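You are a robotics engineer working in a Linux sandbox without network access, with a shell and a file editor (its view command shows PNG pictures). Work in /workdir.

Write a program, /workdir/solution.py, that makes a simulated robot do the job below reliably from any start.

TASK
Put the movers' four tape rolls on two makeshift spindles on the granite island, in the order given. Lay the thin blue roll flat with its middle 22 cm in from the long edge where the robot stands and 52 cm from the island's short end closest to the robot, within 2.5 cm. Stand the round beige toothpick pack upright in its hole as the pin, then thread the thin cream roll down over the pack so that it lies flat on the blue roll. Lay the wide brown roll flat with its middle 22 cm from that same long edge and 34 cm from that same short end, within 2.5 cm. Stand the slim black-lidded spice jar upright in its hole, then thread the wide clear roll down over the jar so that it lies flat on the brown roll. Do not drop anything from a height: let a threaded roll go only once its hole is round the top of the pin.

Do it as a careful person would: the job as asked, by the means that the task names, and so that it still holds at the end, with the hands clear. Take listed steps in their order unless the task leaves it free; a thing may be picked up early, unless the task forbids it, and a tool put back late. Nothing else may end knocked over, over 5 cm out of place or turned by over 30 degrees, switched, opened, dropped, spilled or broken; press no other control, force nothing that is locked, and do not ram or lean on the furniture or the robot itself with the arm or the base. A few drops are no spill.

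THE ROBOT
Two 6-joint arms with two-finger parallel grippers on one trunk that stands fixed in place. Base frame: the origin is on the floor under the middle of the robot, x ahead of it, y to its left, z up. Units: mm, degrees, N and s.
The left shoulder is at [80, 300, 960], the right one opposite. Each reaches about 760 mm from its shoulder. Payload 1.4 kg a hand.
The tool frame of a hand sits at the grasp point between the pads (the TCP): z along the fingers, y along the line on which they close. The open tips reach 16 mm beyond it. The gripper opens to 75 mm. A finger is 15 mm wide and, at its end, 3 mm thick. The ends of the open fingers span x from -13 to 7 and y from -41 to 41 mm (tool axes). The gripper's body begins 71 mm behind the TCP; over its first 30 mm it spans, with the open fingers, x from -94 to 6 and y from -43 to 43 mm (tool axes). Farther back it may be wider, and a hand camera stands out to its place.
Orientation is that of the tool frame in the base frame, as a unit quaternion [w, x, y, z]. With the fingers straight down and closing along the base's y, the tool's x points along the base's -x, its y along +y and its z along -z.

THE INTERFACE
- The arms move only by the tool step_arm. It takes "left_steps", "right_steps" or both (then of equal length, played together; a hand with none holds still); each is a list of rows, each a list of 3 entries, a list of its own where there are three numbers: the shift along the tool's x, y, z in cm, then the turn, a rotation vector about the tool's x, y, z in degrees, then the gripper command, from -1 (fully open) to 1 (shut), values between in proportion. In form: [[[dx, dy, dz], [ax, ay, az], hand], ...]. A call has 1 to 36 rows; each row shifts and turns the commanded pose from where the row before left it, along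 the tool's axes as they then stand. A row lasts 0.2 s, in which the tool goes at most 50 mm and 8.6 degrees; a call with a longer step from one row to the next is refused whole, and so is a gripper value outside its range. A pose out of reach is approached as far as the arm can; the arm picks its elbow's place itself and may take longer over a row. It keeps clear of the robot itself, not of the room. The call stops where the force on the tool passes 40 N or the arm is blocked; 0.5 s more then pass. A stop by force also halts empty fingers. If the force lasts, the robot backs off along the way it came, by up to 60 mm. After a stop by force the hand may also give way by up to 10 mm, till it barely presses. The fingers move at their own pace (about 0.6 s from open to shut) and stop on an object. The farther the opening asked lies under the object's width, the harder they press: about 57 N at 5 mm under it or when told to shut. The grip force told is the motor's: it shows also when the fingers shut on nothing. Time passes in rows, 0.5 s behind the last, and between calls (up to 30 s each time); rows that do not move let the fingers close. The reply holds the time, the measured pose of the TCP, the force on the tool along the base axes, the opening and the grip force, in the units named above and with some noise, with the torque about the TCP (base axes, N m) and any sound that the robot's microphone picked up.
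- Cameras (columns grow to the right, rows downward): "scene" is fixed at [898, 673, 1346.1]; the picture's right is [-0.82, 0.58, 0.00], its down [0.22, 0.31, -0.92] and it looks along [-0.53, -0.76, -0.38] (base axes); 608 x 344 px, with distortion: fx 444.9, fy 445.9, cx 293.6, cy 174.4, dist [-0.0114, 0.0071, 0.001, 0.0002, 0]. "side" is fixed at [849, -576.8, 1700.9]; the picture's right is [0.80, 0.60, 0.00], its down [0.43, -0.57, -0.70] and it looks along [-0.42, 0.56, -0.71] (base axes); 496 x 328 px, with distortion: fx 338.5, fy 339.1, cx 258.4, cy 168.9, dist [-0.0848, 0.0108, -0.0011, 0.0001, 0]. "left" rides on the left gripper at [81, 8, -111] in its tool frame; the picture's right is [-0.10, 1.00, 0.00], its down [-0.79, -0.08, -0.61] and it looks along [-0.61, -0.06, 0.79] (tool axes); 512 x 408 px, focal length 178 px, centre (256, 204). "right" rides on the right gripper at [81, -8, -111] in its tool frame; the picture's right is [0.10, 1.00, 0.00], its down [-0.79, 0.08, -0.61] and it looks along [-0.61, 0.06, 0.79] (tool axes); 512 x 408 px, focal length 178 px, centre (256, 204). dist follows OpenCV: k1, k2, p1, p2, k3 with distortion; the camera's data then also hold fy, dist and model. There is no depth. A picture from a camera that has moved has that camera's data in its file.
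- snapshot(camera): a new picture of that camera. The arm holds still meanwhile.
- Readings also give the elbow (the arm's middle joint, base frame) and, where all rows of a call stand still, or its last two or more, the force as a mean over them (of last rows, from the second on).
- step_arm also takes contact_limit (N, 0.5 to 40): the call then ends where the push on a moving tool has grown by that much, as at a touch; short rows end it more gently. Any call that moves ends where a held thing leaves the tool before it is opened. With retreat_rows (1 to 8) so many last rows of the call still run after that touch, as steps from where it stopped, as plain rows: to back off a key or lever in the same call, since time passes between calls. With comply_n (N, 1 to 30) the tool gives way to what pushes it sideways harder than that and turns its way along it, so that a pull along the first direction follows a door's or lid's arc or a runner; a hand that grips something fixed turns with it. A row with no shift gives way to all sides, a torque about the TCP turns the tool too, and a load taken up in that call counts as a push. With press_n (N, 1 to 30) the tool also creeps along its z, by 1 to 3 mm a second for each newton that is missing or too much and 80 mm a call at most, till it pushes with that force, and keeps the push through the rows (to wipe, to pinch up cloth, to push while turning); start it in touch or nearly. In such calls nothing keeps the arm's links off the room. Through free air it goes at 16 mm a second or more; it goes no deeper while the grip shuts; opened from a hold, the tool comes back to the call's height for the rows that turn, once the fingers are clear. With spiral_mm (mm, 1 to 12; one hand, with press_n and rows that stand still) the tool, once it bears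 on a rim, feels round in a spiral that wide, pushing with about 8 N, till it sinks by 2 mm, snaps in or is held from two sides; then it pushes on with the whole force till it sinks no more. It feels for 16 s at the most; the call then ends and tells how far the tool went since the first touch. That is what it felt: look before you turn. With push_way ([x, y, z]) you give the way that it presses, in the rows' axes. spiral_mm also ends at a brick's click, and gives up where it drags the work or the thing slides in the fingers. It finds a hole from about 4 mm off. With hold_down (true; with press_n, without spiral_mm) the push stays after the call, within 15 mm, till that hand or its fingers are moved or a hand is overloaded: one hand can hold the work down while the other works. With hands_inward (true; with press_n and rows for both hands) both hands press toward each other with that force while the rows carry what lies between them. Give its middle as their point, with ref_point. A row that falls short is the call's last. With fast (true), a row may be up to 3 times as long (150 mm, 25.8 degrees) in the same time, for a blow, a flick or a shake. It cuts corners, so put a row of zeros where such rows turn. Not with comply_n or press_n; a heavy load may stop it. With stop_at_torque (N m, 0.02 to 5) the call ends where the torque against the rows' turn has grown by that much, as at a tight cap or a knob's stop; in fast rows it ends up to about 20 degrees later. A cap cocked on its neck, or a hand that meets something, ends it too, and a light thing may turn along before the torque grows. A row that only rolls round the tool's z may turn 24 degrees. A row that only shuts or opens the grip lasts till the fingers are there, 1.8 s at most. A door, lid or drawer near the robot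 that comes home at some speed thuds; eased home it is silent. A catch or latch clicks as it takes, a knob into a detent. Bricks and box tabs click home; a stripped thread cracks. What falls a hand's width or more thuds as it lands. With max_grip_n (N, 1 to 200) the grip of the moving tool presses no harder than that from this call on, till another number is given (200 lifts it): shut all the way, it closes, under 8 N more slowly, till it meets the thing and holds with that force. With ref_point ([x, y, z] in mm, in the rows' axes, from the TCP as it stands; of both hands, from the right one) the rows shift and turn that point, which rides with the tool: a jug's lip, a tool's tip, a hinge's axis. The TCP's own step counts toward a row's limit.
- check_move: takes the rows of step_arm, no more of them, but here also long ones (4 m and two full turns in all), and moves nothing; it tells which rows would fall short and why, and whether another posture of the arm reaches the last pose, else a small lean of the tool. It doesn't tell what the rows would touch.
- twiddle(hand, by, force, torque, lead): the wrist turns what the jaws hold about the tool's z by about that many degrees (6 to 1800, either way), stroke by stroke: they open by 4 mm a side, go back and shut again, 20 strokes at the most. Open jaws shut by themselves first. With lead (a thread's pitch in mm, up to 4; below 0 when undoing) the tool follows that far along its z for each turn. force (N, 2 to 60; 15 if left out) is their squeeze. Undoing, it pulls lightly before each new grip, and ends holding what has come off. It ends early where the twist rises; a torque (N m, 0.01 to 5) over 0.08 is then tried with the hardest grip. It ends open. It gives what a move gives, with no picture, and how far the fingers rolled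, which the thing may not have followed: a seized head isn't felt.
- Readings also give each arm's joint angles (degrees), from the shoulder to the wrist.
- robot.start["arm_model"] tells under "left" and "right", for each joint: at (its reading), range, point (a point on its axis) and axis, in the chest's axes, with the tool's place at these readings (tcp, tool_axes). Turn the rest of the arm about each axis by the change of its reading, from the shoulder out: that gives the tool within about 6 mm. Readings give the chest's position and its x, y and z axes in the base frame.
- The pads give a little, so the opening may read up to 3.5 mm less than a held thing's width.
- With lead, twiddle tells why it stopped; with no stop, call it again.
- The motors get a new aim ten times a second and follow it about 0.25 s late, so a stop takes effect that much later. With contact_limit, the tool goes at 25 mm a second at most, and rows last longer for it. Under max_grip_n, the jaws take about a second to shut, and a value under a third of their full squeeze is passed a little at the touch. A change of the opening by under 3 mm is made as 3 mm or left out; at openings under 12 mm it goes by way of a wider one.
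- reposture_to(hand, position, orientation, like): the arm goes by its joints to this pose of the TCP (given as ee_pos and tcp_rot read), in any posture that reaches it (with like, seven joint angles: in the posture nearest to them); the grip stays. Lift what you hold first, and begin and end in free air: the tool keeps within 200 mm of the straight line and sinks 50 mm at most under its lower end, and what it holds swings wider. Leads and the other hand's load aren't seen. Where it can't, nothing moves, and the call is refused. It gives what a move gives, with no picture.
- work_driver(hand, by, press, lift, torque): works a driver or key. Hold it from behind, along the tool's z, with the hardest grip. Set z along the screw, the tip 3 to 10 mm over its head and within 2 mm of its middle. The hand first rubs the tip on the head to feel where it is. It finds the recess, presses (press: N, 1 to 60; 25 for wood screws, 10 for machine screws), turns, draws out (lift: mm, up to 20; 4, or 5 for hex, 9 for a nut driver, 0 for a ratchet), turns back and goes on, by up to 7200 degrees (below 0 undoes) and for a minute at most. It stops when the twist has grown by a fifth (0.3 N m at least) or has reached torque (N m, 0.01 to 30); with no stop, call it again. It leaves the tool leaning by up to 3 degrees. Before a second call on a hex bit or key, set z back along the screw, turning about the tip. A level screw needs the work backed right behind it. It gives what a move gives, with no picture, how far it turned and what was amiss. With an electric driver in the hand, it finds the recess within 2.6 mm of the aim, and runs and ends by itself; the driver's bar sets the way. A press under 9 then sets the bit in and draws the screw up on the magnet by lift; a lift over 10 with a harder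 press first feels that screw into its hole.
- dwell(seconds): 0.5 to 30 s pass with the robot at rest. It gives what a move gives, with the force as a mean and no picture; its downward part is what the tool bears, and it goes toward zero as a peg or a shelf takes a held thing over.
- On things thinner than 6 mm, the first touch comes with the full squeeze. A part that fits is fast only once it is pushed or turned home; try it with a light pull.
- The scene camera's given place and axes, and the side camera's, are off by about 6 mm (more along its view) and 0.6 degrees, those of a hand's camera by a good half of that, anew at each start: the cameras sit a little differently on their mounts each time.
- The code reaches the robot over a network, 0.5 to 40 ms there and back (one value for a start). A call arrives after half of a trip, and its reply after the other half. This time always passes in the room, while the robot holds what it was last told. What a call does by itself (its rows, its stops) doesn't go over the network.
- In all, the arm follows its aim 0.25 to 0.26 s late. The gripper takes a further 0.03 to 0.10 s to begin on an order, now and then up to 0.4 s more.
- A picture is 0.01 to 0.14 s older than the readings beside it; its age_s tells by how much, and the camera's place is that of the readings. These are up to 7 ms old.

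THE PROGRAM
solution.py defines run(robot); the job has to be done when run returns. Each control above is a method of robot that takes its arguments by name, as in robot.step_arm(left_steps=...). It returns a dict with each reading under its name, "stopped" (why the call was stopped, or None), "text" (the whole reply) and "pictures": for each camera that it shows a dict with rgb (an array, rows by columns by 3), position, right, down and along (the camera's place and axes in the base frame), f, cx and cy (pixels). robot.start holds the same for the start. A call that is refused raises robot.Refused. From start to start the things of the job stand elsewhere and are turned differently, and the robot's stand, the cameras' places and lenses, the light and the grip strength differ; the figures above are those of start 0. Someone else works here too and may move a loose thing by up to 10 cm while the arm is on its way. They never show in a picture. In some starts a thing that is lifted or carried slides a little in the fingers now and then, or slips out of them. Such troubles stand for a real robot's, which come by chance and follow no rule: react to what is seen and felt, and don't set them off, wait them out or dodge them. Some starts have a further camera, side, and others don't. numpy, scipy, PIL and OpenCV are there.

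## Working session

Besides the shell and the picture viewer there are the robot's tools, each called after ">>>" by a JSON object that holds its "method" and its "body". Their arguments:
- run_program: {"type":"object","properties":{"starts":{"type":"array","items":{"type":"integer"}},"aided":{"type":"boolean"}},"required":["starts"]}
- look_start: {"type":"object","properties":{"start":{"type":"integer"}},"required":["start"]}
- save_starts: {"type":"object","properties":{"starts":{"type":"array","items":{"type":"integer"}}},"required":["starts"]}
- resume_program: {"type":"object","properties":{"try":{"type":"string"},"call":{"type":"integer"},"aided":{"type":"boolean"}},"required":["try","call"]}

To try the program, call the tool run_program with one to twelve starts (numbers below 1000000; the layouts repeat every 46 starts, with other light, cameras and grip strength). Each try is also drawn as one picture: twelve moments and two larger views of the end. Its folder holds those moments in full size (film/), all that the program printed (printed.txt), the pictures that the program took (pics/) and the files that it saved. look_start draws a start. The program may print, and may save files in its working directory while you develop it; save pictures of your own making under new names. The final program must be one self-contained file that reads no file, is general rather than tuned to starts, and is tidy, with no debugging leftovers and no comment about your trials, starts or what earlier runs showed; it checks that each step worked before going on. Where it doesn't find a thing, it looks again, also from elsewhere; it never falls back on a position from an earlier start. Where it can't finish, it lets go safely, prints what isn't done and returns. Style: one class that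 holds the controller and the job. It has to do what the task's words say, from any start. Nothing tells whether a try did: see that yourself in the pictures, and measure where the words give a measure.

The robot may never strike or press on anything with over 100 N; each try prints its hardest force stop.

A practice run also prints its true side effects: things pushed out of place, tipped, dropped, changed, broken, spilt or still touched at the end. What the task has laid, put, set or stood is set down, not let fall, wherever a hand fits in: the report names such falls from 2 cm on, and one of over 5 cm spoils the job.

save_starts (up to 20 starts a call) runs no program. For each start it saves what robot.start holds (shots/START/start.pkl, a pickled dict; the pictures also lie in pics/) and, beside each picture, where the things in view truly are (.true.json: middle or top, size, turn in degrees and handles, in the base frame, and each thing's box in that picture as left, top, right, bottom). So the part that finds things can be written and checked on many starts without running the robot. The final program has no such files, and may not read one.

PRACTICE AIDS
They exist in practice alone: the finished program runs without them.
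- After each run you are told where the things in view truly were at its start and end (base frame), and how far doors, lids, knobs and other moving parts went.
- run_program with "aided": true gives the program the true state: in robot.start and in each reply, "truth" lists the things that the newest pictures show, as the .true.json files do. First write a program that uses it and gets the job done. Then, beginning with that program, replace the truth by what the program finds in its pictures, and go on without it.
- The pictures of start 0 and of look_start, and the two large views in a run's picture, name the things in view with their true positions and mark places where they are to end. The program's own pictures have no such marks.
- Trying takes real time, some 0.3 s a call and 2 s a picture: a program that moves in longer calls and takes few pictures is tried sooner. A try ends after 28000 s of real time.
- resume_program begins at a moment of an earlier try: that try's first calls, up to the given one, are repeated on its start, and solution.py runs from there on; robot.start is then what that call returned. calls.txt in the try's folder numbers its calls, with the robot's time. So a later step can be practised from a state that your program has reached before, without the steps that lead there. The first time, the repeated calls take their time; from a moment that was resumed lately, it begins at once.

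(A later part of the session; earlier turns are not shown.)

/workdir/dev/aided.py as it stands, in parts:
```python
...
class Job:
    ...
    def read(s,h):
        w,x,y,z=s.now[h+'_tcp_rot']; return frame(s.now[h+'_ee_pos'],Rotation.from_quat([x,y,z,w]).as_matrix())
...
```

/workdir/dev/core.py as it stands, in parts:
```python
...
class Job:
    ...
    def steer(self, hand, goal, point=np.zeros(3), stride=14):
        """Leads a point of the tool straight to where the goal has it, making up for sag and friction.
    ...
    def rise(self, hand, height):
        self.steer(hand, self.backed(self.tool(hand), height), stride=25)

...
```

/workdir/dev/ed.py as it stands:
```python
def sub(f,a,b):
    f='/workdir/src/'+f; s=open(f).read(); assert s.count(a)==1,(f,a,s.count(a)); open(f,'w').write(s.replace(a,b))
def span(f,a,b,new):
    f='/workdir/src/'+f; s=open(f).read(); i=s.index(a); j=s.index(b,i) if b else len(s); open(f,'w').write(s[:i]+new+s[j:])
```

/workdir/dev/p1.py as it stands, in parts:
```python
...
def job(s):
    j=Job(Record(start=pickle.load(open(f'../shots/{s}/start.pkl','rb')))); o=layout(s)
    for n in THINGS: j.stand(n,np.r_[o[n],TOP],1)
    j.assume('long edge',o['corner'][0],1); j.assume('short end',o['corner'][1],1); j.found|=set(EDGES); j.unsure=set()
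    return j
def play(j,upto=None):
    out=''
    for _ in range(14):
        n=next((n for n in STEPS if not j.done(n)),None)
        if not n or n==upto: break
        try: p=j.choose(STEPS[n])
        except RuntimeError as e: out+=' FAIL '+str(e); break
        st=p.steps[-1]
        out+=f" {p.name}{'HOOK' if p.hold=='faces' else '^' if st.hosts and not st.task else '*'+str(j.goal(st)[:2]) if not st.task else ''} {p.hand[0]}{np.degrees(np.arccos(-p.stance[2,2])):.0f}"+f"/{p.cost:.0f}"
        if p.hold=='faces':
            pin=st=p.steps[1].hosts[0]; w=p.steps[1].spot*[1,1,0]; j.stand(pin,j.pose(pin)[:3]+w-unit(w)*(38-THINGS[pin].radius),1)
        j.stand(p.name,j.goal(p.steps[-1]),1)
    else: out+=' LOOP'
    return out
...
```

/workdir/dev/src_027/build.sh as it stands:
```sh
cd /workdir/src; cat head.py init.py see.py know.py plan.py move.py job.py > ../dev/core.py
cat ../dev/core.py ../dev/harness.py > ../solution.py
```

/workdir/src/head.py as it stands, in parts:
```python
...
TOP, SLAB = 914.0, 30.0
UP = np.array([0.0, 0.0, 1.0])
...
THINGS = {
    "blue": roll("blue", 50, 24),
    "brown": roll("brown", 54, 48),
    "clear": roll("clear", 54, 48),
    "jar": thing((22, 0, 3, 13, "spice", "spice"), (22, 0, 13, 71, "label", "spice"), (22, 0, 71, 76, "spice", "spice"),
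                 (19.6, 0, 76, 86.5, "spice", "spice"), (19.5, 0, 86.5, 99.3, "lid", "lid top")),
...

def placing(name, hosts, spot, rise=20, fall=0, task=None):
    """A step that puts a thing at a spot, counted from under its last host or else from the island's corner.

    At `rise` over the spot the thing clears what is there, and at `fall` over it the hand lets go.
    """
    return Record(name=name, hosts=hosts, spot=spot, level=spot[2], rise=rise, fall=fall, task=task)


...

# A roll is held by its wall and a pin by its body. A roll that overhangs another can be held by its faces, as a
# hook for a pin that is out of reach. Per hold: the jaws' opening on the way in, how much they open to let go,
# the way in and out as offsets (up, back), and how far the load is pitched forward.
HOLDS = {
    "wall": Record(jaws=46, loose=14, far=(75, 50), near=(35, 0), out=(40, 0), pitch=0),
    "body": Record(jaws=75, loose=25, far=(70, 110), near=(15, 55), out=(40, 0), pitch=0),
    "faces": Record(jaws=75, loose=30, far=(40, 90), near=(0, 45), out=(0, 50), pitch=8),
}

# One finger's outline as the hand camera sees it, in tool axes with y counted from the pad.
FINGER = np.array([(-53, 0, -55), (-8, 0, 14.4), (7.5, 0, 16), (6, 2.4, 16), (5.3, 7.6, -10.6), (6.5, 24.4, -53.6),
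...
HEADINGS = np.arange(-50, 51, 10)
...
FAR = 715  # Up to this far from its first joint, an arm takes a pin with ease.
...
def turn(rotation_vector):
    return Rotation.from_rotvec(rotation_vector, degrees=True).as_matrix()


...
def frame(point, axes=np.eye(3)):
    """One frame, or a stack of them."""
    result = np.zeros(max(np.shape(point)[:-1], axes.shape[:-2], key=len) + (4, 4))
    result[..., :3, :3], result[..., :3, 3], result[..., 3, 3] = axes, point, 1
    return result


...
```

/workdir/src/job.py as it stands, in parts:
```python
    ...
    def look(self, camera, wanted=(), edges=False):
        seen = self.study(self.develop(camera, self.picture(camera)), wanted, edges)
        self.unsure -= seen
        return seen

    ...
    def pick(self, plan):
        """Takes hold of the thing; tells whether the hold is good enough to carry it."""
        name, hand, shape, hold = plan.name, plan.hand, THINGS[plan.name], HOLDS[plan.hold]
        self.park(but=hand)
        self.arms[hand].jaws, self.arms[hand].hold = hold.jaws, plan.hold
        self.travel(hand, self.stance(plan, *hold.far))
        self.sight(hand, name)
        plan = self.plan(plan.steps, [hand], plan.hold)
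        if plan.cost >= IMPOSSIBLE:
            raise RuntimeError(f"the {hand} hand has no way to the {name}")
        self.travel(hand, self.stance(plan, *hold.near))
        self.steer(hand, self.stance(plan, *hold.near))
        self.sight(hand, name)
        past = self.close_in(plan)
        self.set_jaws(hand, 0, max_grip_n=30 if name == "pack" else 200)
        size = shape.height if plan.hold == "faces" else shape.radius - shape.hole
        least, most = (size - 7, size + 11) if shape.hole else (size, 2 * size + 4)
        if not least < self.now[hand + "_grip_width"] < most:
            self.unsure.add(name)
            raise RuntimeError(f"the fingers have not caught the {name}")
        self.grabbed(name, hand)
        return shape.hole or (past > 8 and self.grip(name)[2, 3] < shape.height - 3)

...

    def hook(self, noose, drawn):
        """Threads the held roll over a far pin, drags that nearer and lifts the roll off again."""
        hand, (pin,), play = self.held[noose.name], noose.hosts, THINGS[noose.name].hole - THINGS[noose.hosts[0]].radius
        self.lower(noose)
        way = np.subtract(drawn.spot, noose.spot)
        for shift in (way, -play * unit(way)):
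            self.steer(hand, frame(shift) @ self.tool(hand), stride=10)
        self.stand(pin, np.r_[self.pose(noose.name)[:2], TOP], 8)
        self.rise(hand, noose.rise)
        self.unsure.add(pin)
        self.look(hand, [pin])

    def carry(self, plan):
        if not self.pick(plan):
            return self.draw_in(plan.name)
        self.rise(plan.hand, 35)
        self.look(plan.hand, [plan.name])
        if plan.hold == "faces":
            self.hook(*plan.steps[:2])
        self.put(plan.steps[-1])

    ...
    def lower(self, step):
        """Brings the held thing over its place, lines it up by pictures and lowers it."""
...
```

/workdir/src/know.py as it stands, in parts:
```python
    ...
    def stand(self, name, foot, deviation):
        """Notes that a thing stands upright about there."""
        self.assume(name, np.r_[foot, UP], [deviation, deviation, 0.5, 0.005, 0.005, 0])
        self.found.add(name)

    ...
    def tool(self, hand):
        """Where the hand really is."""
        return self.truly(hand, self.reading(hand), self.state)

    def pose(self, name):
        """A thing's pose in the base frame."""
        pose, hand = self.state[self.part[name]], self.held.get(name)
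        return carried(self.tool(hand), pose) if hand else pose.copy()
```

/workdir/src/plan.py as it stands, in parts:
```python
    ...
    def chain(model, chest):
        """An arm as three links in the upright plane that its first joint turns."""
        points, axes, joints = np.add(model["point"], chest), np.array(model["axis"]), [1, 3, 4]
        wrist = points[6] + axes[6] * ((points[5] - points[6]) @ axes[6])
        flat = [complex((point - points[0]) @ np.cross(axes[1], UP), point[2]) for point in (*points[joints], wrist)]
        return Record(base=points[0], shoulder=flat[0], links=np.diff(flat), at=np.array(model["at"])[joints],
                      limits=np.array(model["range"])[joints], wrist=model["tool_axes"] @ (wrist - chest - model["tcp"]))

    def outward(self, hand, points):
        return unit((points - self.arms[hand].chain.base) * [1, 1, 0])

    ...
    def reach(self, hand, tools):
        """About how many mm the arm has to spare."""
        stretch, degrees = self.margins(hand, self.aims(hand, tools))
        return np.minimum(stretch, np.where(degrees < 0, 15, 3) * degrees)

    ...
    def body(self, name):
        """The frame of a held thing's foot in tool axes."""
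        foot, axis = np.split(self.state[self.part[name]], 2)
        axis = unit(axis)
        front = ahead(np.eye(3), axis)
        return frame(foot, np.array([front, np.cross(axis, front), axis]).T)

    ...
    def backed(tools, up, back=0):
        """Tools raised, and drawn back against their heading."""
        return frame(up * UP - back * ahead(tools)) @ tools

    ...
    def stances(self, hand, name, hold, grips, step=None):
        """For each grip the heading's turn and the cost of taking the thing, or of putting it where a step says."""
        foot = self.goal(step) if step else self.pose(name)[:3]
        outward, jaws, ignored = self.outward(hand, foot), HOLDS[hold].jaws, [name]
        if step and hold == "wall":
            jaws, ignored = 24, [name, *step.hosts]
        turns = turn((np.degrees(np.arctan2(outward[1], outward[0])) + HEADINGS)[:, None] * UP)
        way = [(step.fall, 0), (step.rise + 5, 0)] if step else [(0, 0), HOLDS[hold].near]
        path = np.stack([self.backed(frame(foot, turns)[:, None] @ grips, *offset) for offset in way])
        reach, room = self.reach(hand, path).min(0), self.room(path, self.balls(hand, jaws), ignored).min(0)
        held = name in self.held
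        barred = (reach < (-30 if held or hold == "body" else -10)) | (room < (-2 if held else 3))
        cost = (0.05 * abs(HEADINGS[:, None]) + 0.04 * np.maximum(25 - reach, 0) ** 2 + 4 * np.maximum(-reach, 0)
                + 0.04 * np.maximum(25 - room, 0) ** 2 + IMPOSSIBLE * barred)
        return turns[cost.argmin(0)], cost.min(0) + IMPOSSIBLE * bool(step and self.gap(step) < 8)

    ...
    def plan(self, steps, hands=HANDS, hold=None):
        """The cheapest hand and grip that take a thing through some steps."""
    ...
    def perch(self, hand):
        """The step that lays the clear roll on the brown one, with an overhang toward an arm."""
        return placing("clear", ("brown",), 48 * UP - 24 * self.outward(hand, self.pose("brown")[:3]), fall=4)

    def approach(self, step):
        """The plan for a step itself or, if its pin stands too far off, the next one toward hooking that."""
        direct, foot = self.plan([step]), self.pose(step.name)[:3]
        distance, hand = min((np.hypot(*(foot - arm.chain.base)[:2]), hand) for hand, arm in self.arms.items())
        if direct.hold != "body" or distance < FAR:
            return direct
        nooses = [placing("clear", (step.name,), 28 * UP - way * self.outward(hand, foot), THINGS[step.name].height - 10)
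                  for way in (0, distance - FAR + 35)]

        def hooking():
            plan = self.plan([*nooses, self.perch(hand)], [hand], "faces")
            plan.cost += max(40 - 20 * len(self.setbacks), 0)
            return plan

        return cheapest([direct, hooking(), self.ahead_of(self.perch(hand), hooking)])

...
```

View /workdir/runs/026_start110/film.png

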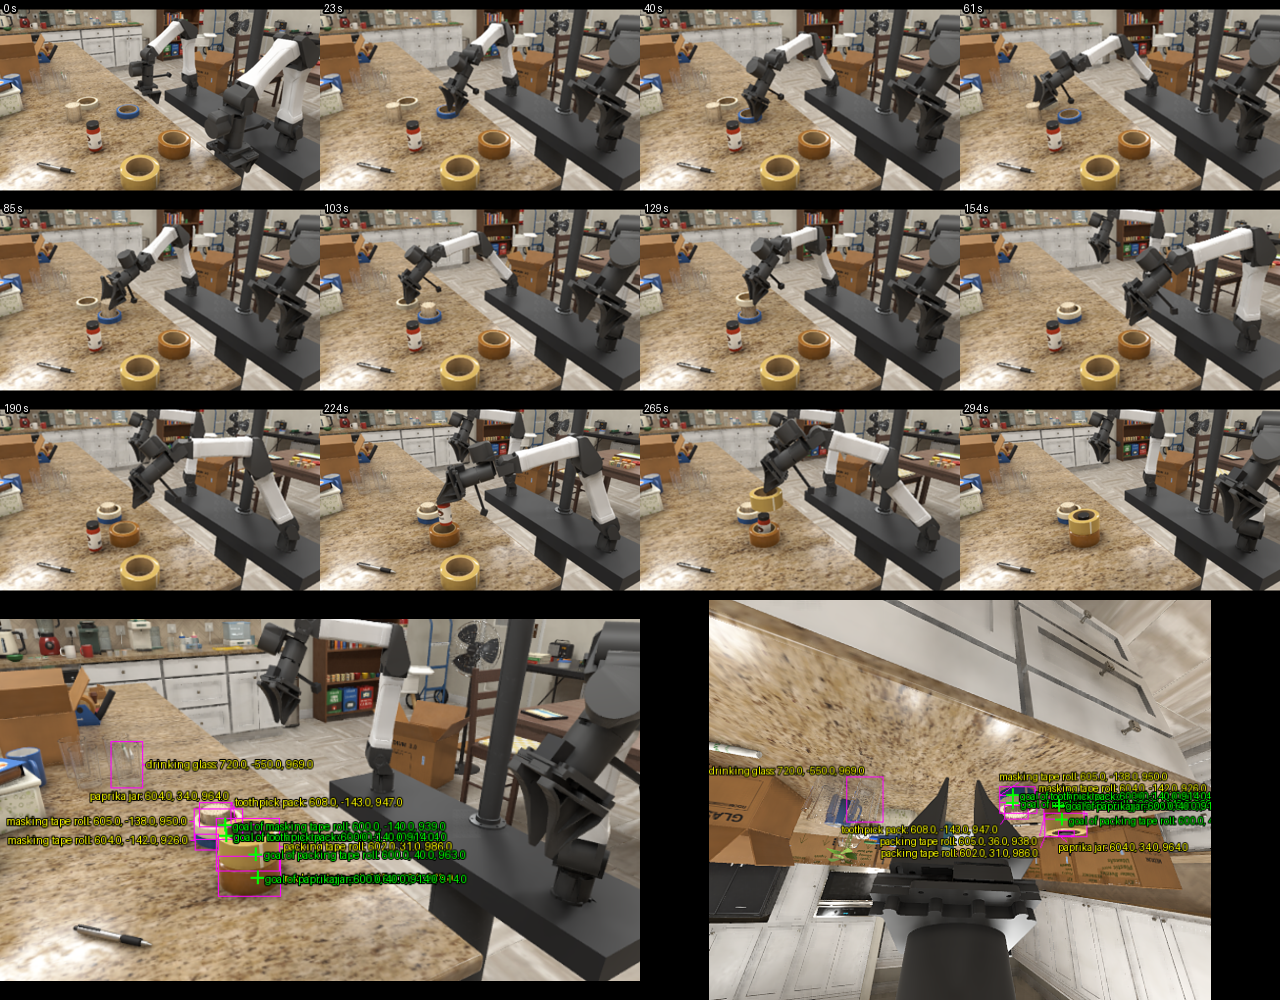

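```bash
cd /workdir/src; export OMP_NUM_THREADS=1; PYTHONPATH=../dev python - <<'E'
from ed import *
span('head.py','def placing(','STEPS = ','''def placing(name, hosts, spot, rise=20, fall=0, drag=0, task=None):
    """A step that puts a thing at a spot, counted from under its last host or else from the island's corner.

    The thing clears what is there at `rise` over the spot, is lowered to `fall` over it, and drawn back by `drag`.
    """
    return Record(name=name, hosts=hosts, spot=spot, level=spot[2], rise=rise, fall=fall, drag=drag, task=task)


''')
span('head.py','# A roll is held by its wall',"# One finger's outline",'''# A roll is held by its wall and a pin by its body. A roll that overhangs another can be held by its faces, as a
# hook for a pin that is out of reach. Per hold: the jaws' openings for taking and for putting, how much they open
# to let go, the way in and out as offsets (up, back), and how far the load is pitched forward.
HOLDS = {
    "wall": Record(taking=46, putting=24, loose=14, far=(75, 50), near=(35, 0), out=(40, 0), pitch=0),
    "body": Record(taking=75, putting=75, loose=25, far=(70, 110), near=(15, 55), out=(40, 0), pitch=0),
    "faces": Record(taking=75, putting=48, loose=30, far=(40, 90), near=(0, 45), out=(0, 50), pitch=8),
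}

''')
span('plan.py','        outward, jaws, ignored = self','        path = np.stack([self.backed(frame(foot','''        outward, ignored = self.outward(hand, foot), [name, *(step.hosts if step and hold == "wall" else ())]
        turns = turn((np.degrees(np.arctan2(outward[1], outward[0])) + HEADINGS)[:, None] * UP)
        if step:
            jaws, way = HOLDS[hold].putting, {(step.rise + 5, 0), (step.fall, 0), (step.fall, step.drag)}
        else:
            jaws, way = HOLDS[hold].taking, {HOLDS[hold].near, (0, 0)}
''')
span('plan.py','        nooses = [','        def hooking','''        noose = placing("clear", (step.name,), 28 * UP, THINGS[step.name].height - 10, drag=distance - FAR + 35)

''')
sub('plan.py','[*nooses, self.perch(hand)]','[noose, self.perch(hand)]')
sub('job.py','= hold.jaws, plan.hold','= hold.taking, plan.hold')
span('job.py','    def hook(','    def carry(','''    def hook(self, noose):
        """Threads the held roll over a far pin, drags that nearer and lifts the roll off again."""
        hand, pin = self.held[noose.name], noose.hosts[0]
        self.lower(noose)
        for back in (noose.drag, THINGS[pin].radius - THINGS[noose.name].hole):
            self.steer(hand, self.backed(self.tool(hand), 0, back), stride=10)
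        self.stand(pin, np.r_[self.pose(noose.name)[:2], TOP], 8)
        self.unsure.add(pin)
        self.rise(hand, noose.rise)
        self.look(hand, [pin])

''')
sub('job.py','self.hook(*plan.steps[:2])','self.hook(plan.steps[0])')
E
cd ../dev; sh ../src/build.sh; python - <<'E'
s=open('p1.py').read()
s=s.replace("pin=st=p.steps[1].hosts[0]; w=p.steps[1].spot*[1,1,0];","pin=p.steps[0].hosts[0]; w=-p.steps[0].drag*j.outward(p.hand,j.pose(pin)[:3]);")
open('p1.py','w').write(s)
E
python p1.py 7 14 15 16 17 20 23 33; cat > h2.py <<'E'
from p1 import *
def one(a):
    s,pin=a; j=job(s); rng=np.random.default_rng(s); play(j,pin); p=j.pose(pin)[:3]
    for _ in range(4000):
        an=rng.uniform(0,6.3); q=p+rng.uniform(40,110)*np.array([np.cos(an),np.sin(an),0]); d=min(np.hypot(*(q-a.chain.base)[:2]) for a in j.arms.values())
        if d>(750 if pin=='pack' else 770): break
    else: return ''
    j.stand(pin,q,1); t=time.time(); return f'{s} {pin} {q[:2]} d{d:.0f}:'+play(j,'brown' if pin=='pack' else None)+f' {time.time()-t:.0f}s'
if __name__=='__main__':
    from multiprocessing import Pool
    with Pool(2) as P: print('\n'.join(filter(None,P.map(one,[(s,p) for s in range(34) for p in ('pack','jar')],1))))
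E
python h2.py
```

```text
7: blue r38/11 pack r60/14 cream r44/11 brown l41/8 clear^ l41/82 clearHOOK l82/58 clear*[ 460. -130.] l44/38 jar l70/14 clear l53/11 7.9s
14: blue r32/9 pack r58/15 cream r41/9 brown r47/10 jar l84/49 clear l56/22 0.1s
15: blue r32/9 pack r52/16 cream r38/11 brown r41/8 clear^ l56/100 clearHOOK l82/58 clear*[ 460. -510.] r44/39 jar l74/15 clear r50/11 7.1s
16: blue r23/7 pack r42/12 cream r35/8 brown r35/7 clear*[ 410. -100.] l32/43 jar l80/22 clear r47/9 2.6s
17: blue r38/11 pack r64/17 cream r44/11 brown l41/8 clear*[ 460. -130.] l47/72 jar l82/47 clear l53/11 2.5s
20: blue l47/12 pack r64/18 cream r53/14 brown l35/7 jar l80/37 clear l47/10 0.1s
23: blue r20/7 pack r50/13 cream r41/9 brown r26/6 clear*[410.  40.] l47/78 jar l84/53 clear r41/8 5.3s
33: blue r44/11 pack r66/28 cream r50/11 brown l38/8 jar l82/33 clear l50/10 0.1s
0 pack [ 794. -110.] d758: cream*[ 410. -260.] r35/106 clear^ l35/82 clearHOOK r82/60 pack r64/16 cream r41/9 11s
2 pack [796. -98.] d763: clear^ l32/92 clearHOOK r82/70 pack r64/17 cream r41/9 7s
3 jar [793.  57.] d772: clear^ l47/83 clearHOOK l82/58 clear*[ 410. -460.] r41/38 jar l70/14 clear r47/9 7s
4 pack [ 803. -136.] d761: clear^ l41/84 clearHOOK r82/60 pack r64/25 cream r53/14 8s
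4 jar [817.  90.] d786: jar l86/261 clear l47/11 3s
6 pack [ 808. -211.] d754: clear^ l41/83 clearHOOK r82/60 pack r64/16 cream r44/11 8s
6 jar [810.  91.] d779: clear^ l41/127 clearHOOK l82/103 clear*[ 460. -130.] l44/40 jar l72/16 clear l53/11 8s
7 pack [ 797. -113.] d761: clear^ l41/97 clearHOOK r82/69 pack r64/16 cream r44/11 9s
7 jar [839. 212.] d784: clear^ l41/82 clearHOOK l82/58 clear*[ 460. -130.] l44/38 jar l70/14 clear l53/11 8s
10 pack [ 788. -111.] d752: clear^ l41/94 clearHOOK r82/69 pack r64/16 cream r50/11 7s
11 pack [759. -26.] d750: cream*[ 410. -260.] r35/107 clear^ l32/82 clearHOOK r82/60 pack r64/17 cream r41/9 13s
12 pack [ 797. -153.] d751: clear^ l38/94 clearHOOK r82/70 pack r66/43 cream r41/9 6s
12 jar [811.   9.] d806: clear^ l50/153 clearHOOK l82/128 clear*[ 460. -410.] r53/40 jar l70/14 clear r56/15 7s
14 pack [ 799. -167.] d751: cream*[ 460. -410.] r38/109 clear^ l38/84 clearHOOK r82/61 pack r66/40 cream r41/9 10s
14 jar [814. 118.] d775: clear^ l50/83 clearHOOK l82/58 clear*[ 460. -410.] r53/40 jar l72/14 clear r56/15 7s
15 jar [796.  50.] d778: clear^ l56/100 clearHOOK l82/58 clear*[ 460. -510.] r44/39 jar l74/15 clear r50/11 7s
16 jar [811. 121.] d773: clear^ l47/83 clearHOOK l82/58 clear*[ 410. -460.] r41/38 jar l72/14 clear r47/9 7s
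17 pack [ 831. -105.] d795: cream*[ 460. -310.] r32/111 clear^ l47/87 clearHOOK r82/62 pack r64/16 cream r44/11 9s
17 jar [840. 217.] d785: clear^ l47/82 clearHOOK l82/58 clear*[ 460. -130.] l44/38 jar l70/14 clear l53/11 6s
18 pack [ 813. -224.] d757: cream*[ 460. -360.] r44/111 clear^ l41/84 clearHOOK r82/60 pack r64/16 cream r41/10 10s
18 jar [792.  27.] d781: clear^ l47/141 clearHOOK l82/117 clear*[ 460. -120.] l47/39 jar l72/15 clear l56/12 8s
20 pack [789. -25.] d779: cream*[ 460. -210.] r29/103 clear^ l20/79 clearHOOK r82/60 pack r64/16 cream r53/14 9s
20 jar [831. 216.] d775: clear^ l38/86 clearHOOK l82/63 clear*[460. -90.] l38/39 jar l74/16 clear l47/10 7s
22 pack [773. -33.] d761: cream*[ 460. -260.] r41/109 clear^ l38/83 clearHOOK r82/60 pack r64/17 cream r50/11 11s
23 jar [795.  58.] d774: clear^ r56/85 clearHOOK l82/58 clear*[ 410. -560.] r32/36 jar l72/14 clear r41/8 8s
24 pack [ 815. -180.] d764: cream*[ 460. -360.] r41/111 clear^ l44/85 clearHOOK r82/60 pack r64/17 cream r41/10 12s
24 jar [778.  12.] d774: jar l86/167 clear l56/12 3s
25 pack [784. -61.] d762: cream*[ 410. -260.] r35/107 clear^ l38/82 clearHOOK r82/60 pack r64/16 cream r41/9 12s
26 pack [788. -73.] d762: cream*[ 410. -260.] r38/105 clear^ l23/80 clearHOOK r82/60 pack r64/16 cream r41/9 12s
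27 pack [787. -99.] d755: clear^ l38/84 clearHOOK r82/61 pack r64/16 cream r50/11 7s
27 jar [840. 261.] d781: clear^ l41/82 clearHOOK l82/58 clear*[460. -80.] l41/38 jar l72/14 clear l50/10 8s
30 pack [ 798. -150.] d753: cream*[ 410. -360.] r38/107 clear^ l29/82 clearHOOK r82/60 pack r64/17 cream r32/8 12s
30 jar [841. 286.] d781: clear^ l38/81 clearHOOK l82/58 clear*[ 410. -120.] l38/37 jar l70/14 clear l47/10 8s
32 pack [789. -80.] d762: cream*[ 410. -260.] r23/105 clear^ l35/82 clearHOOK r82/60 pack r64/16 cream r41/9 10s
33 pack [785. -68.] d762: cream*[ 460. -260.] r44/110 clear^ l38/83 clearHOOK r82/60 pack r64/16 cream r50/11 12s
33 jar [826.  85.] d795: FAIL the jar is out of reach or hemmed in 2s
```

>>> {"method": "run_program", "body": {"starts": [7,15], "aided": true}}

```text
start 7: the program ran to its end; ended at 442 s after 429 calls; force stops 0; side effects: spice tipped; picture: runs/027_start7/film.png
truly, at the start (base frame, mm): masking tape roll middle [502.0, -157.0, 926.0], turned 6.0 degrees; near corner of the island top [540.0, 0.0, 914.0], turned -90.0 degrees; toothpick pack middle [700.0, -116.0, 947.0], turned -90.0 degrees; masking tape roll middle [614.0, -304.0, 926.0], turned -146.0 degrees; packing tape roll middle [598.0, 192.0, 938.0], turned -91.0 degrees; paprika jar middle [829.0, 267.0, 964.0], turned -116.0 degrees; packing tape roll middle [620.0, 314.0, 938.0], turned -90.0 degrees; cutlery top drawer middle [599.0, 90.0, 769.0], slid to 0.0 (shut 0.0, open 430.0); toddler drawer middle [597.0, -610.0, 768.0], slid to 0.0 (shut 0.0, open 430.0)
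truly, at the end (base frame, mm): masking tape roll middle [602.0, -91.0, 926.0], turned 11.0 degrees; near corner of the island top [540.0, 0.0, 914.0], turned -90.0 degrees; toothpick pack middle [602.0, -94.0, 947.0], turned -85.0 degrees; masking tape roll middle [600.0, -91.0, 950.0], turned -123.0 degrees; packing tape roll middle [603.0, 86.0, 938.0], turned -101.0 degrees; paprika jar middle [750.0, 246.0, 936.0], turned -68.0 degrees; packing tape roll middle [581.0, 94.0, 986.0], turned -102.0 degrees; drinking glass middle [720.0, -500.0, 969.0], turned -90.0 degrees
truly, parts that move: cutlery top drawer slides from 0 (shut) to 430 (open) mm: 0 at the start, 0 to 0 on the way, 0 at the end; toddler drawer slides from 0 (shut) to 430 (open) mm: 0 at the start, 0 to 0 on the way, 0 at the end; cutlery second drawer slides from 0 (shut) to 430 (open) mm: 0 at the start, 0 to 0 on the way, 0 at the end; wipes tub lid turns from 0 (shut) to 110 (open) degrees: -0 at the start, -0 to -0 on the way, -0 at the end
PICK clear left cost 82 
  REPLY 238 {'stopped': None, 'clock': 233.1, 'left hand out of reach, approached as far as the arm can': "row 1 (row 1: the arm can't take that pose from this posture; short by 0.0 mm and 4.0 degrees)"}
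PICK clear left cost 56 
PICK clear left cost 58 
Setback: the place for the clear is not as it was
Stopped: not found: jar
Not done: stand the spice jar in the brown roll; thread the clear roll over the jar
VERDICT mask(2,-1,12) mask(0,-1,36) toot(2,-4,33) pack(3,-4,24) pack(-19,4,72) papr(150,156,22)t90

start 15: the program ran to its end; ended at 473 s after 456 calls; force stops 0; side effects: spice tipped; picture: runs/027_start15/film.png
truly, at the start (base frame, mm): masking tape roll middle [424.0, -304.0, 926.0], turned -177.0 degrees; near corner of the island top [540.0, -200.0, 914.0], turned -90.0 degrees; toothpick pack middle [700.0, -299.0, 947.0], turned -90.0 degrees; masking tape roll middle [582.0, -420.0, 926.0], turned 114.0 degrees; packing tape roll middle [447.0, 59.0, 938.0], turned -141.0 degrees; paprika jar middle [808.0, 113.0, 964.0], turned 86.0 degrees; packing tape roll middle [620.0, 131.0, 938.0], turned -90.0 degrees
truly, at the end (base frame, mm): masking tape roll middle [603.0, -296.0, 926.0], turned -171.0 degrees; near corner of the island top [540.0, -200.0, 914.0], turned -90.0 degrees; toothpick pack middle [607.0, -297.0, 947.0], turned -91.0 degrees; masking tape roll middle [604.0, -294.0, 950.0], turned 87.0 degrees; packing tape roll middle [605.0, -117.0, 938.0], turned -169.0 degrees; paprika jar middle [743.0, 130.0, 936.0], turned 74.0 degrees; packing tape roll middle [586.0, -103.0, 986.0], turned -128.0 degrees
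truly, parts that move: cutlery top drawer slides from 0 (shut) to 430 (open) mm: 0 at the start, 0 to 0 on the way, 0 at the end; cutlery second drawer slides from 0 (shut) to 430 (open) mm: 0 at the start, 0 to 0 on the way, 0 at the end
PICK clear left cost 107
PICK clear right cost 82
PICK clear left cost 58 
Setback: the clear does not line up
PICK clear left cost 36 
Setback: the place for the clear is not as it was
Stopped: not found: jar
Not done: stand the spice jar in the brown roll; thread the clear roll over the jar
VERDICT mask(3,-6,12) mask(4,-4,36) toot(7,-7,33) pack(5,-7,24) pack(-14,7,72) papr(143,240,22)t90
```

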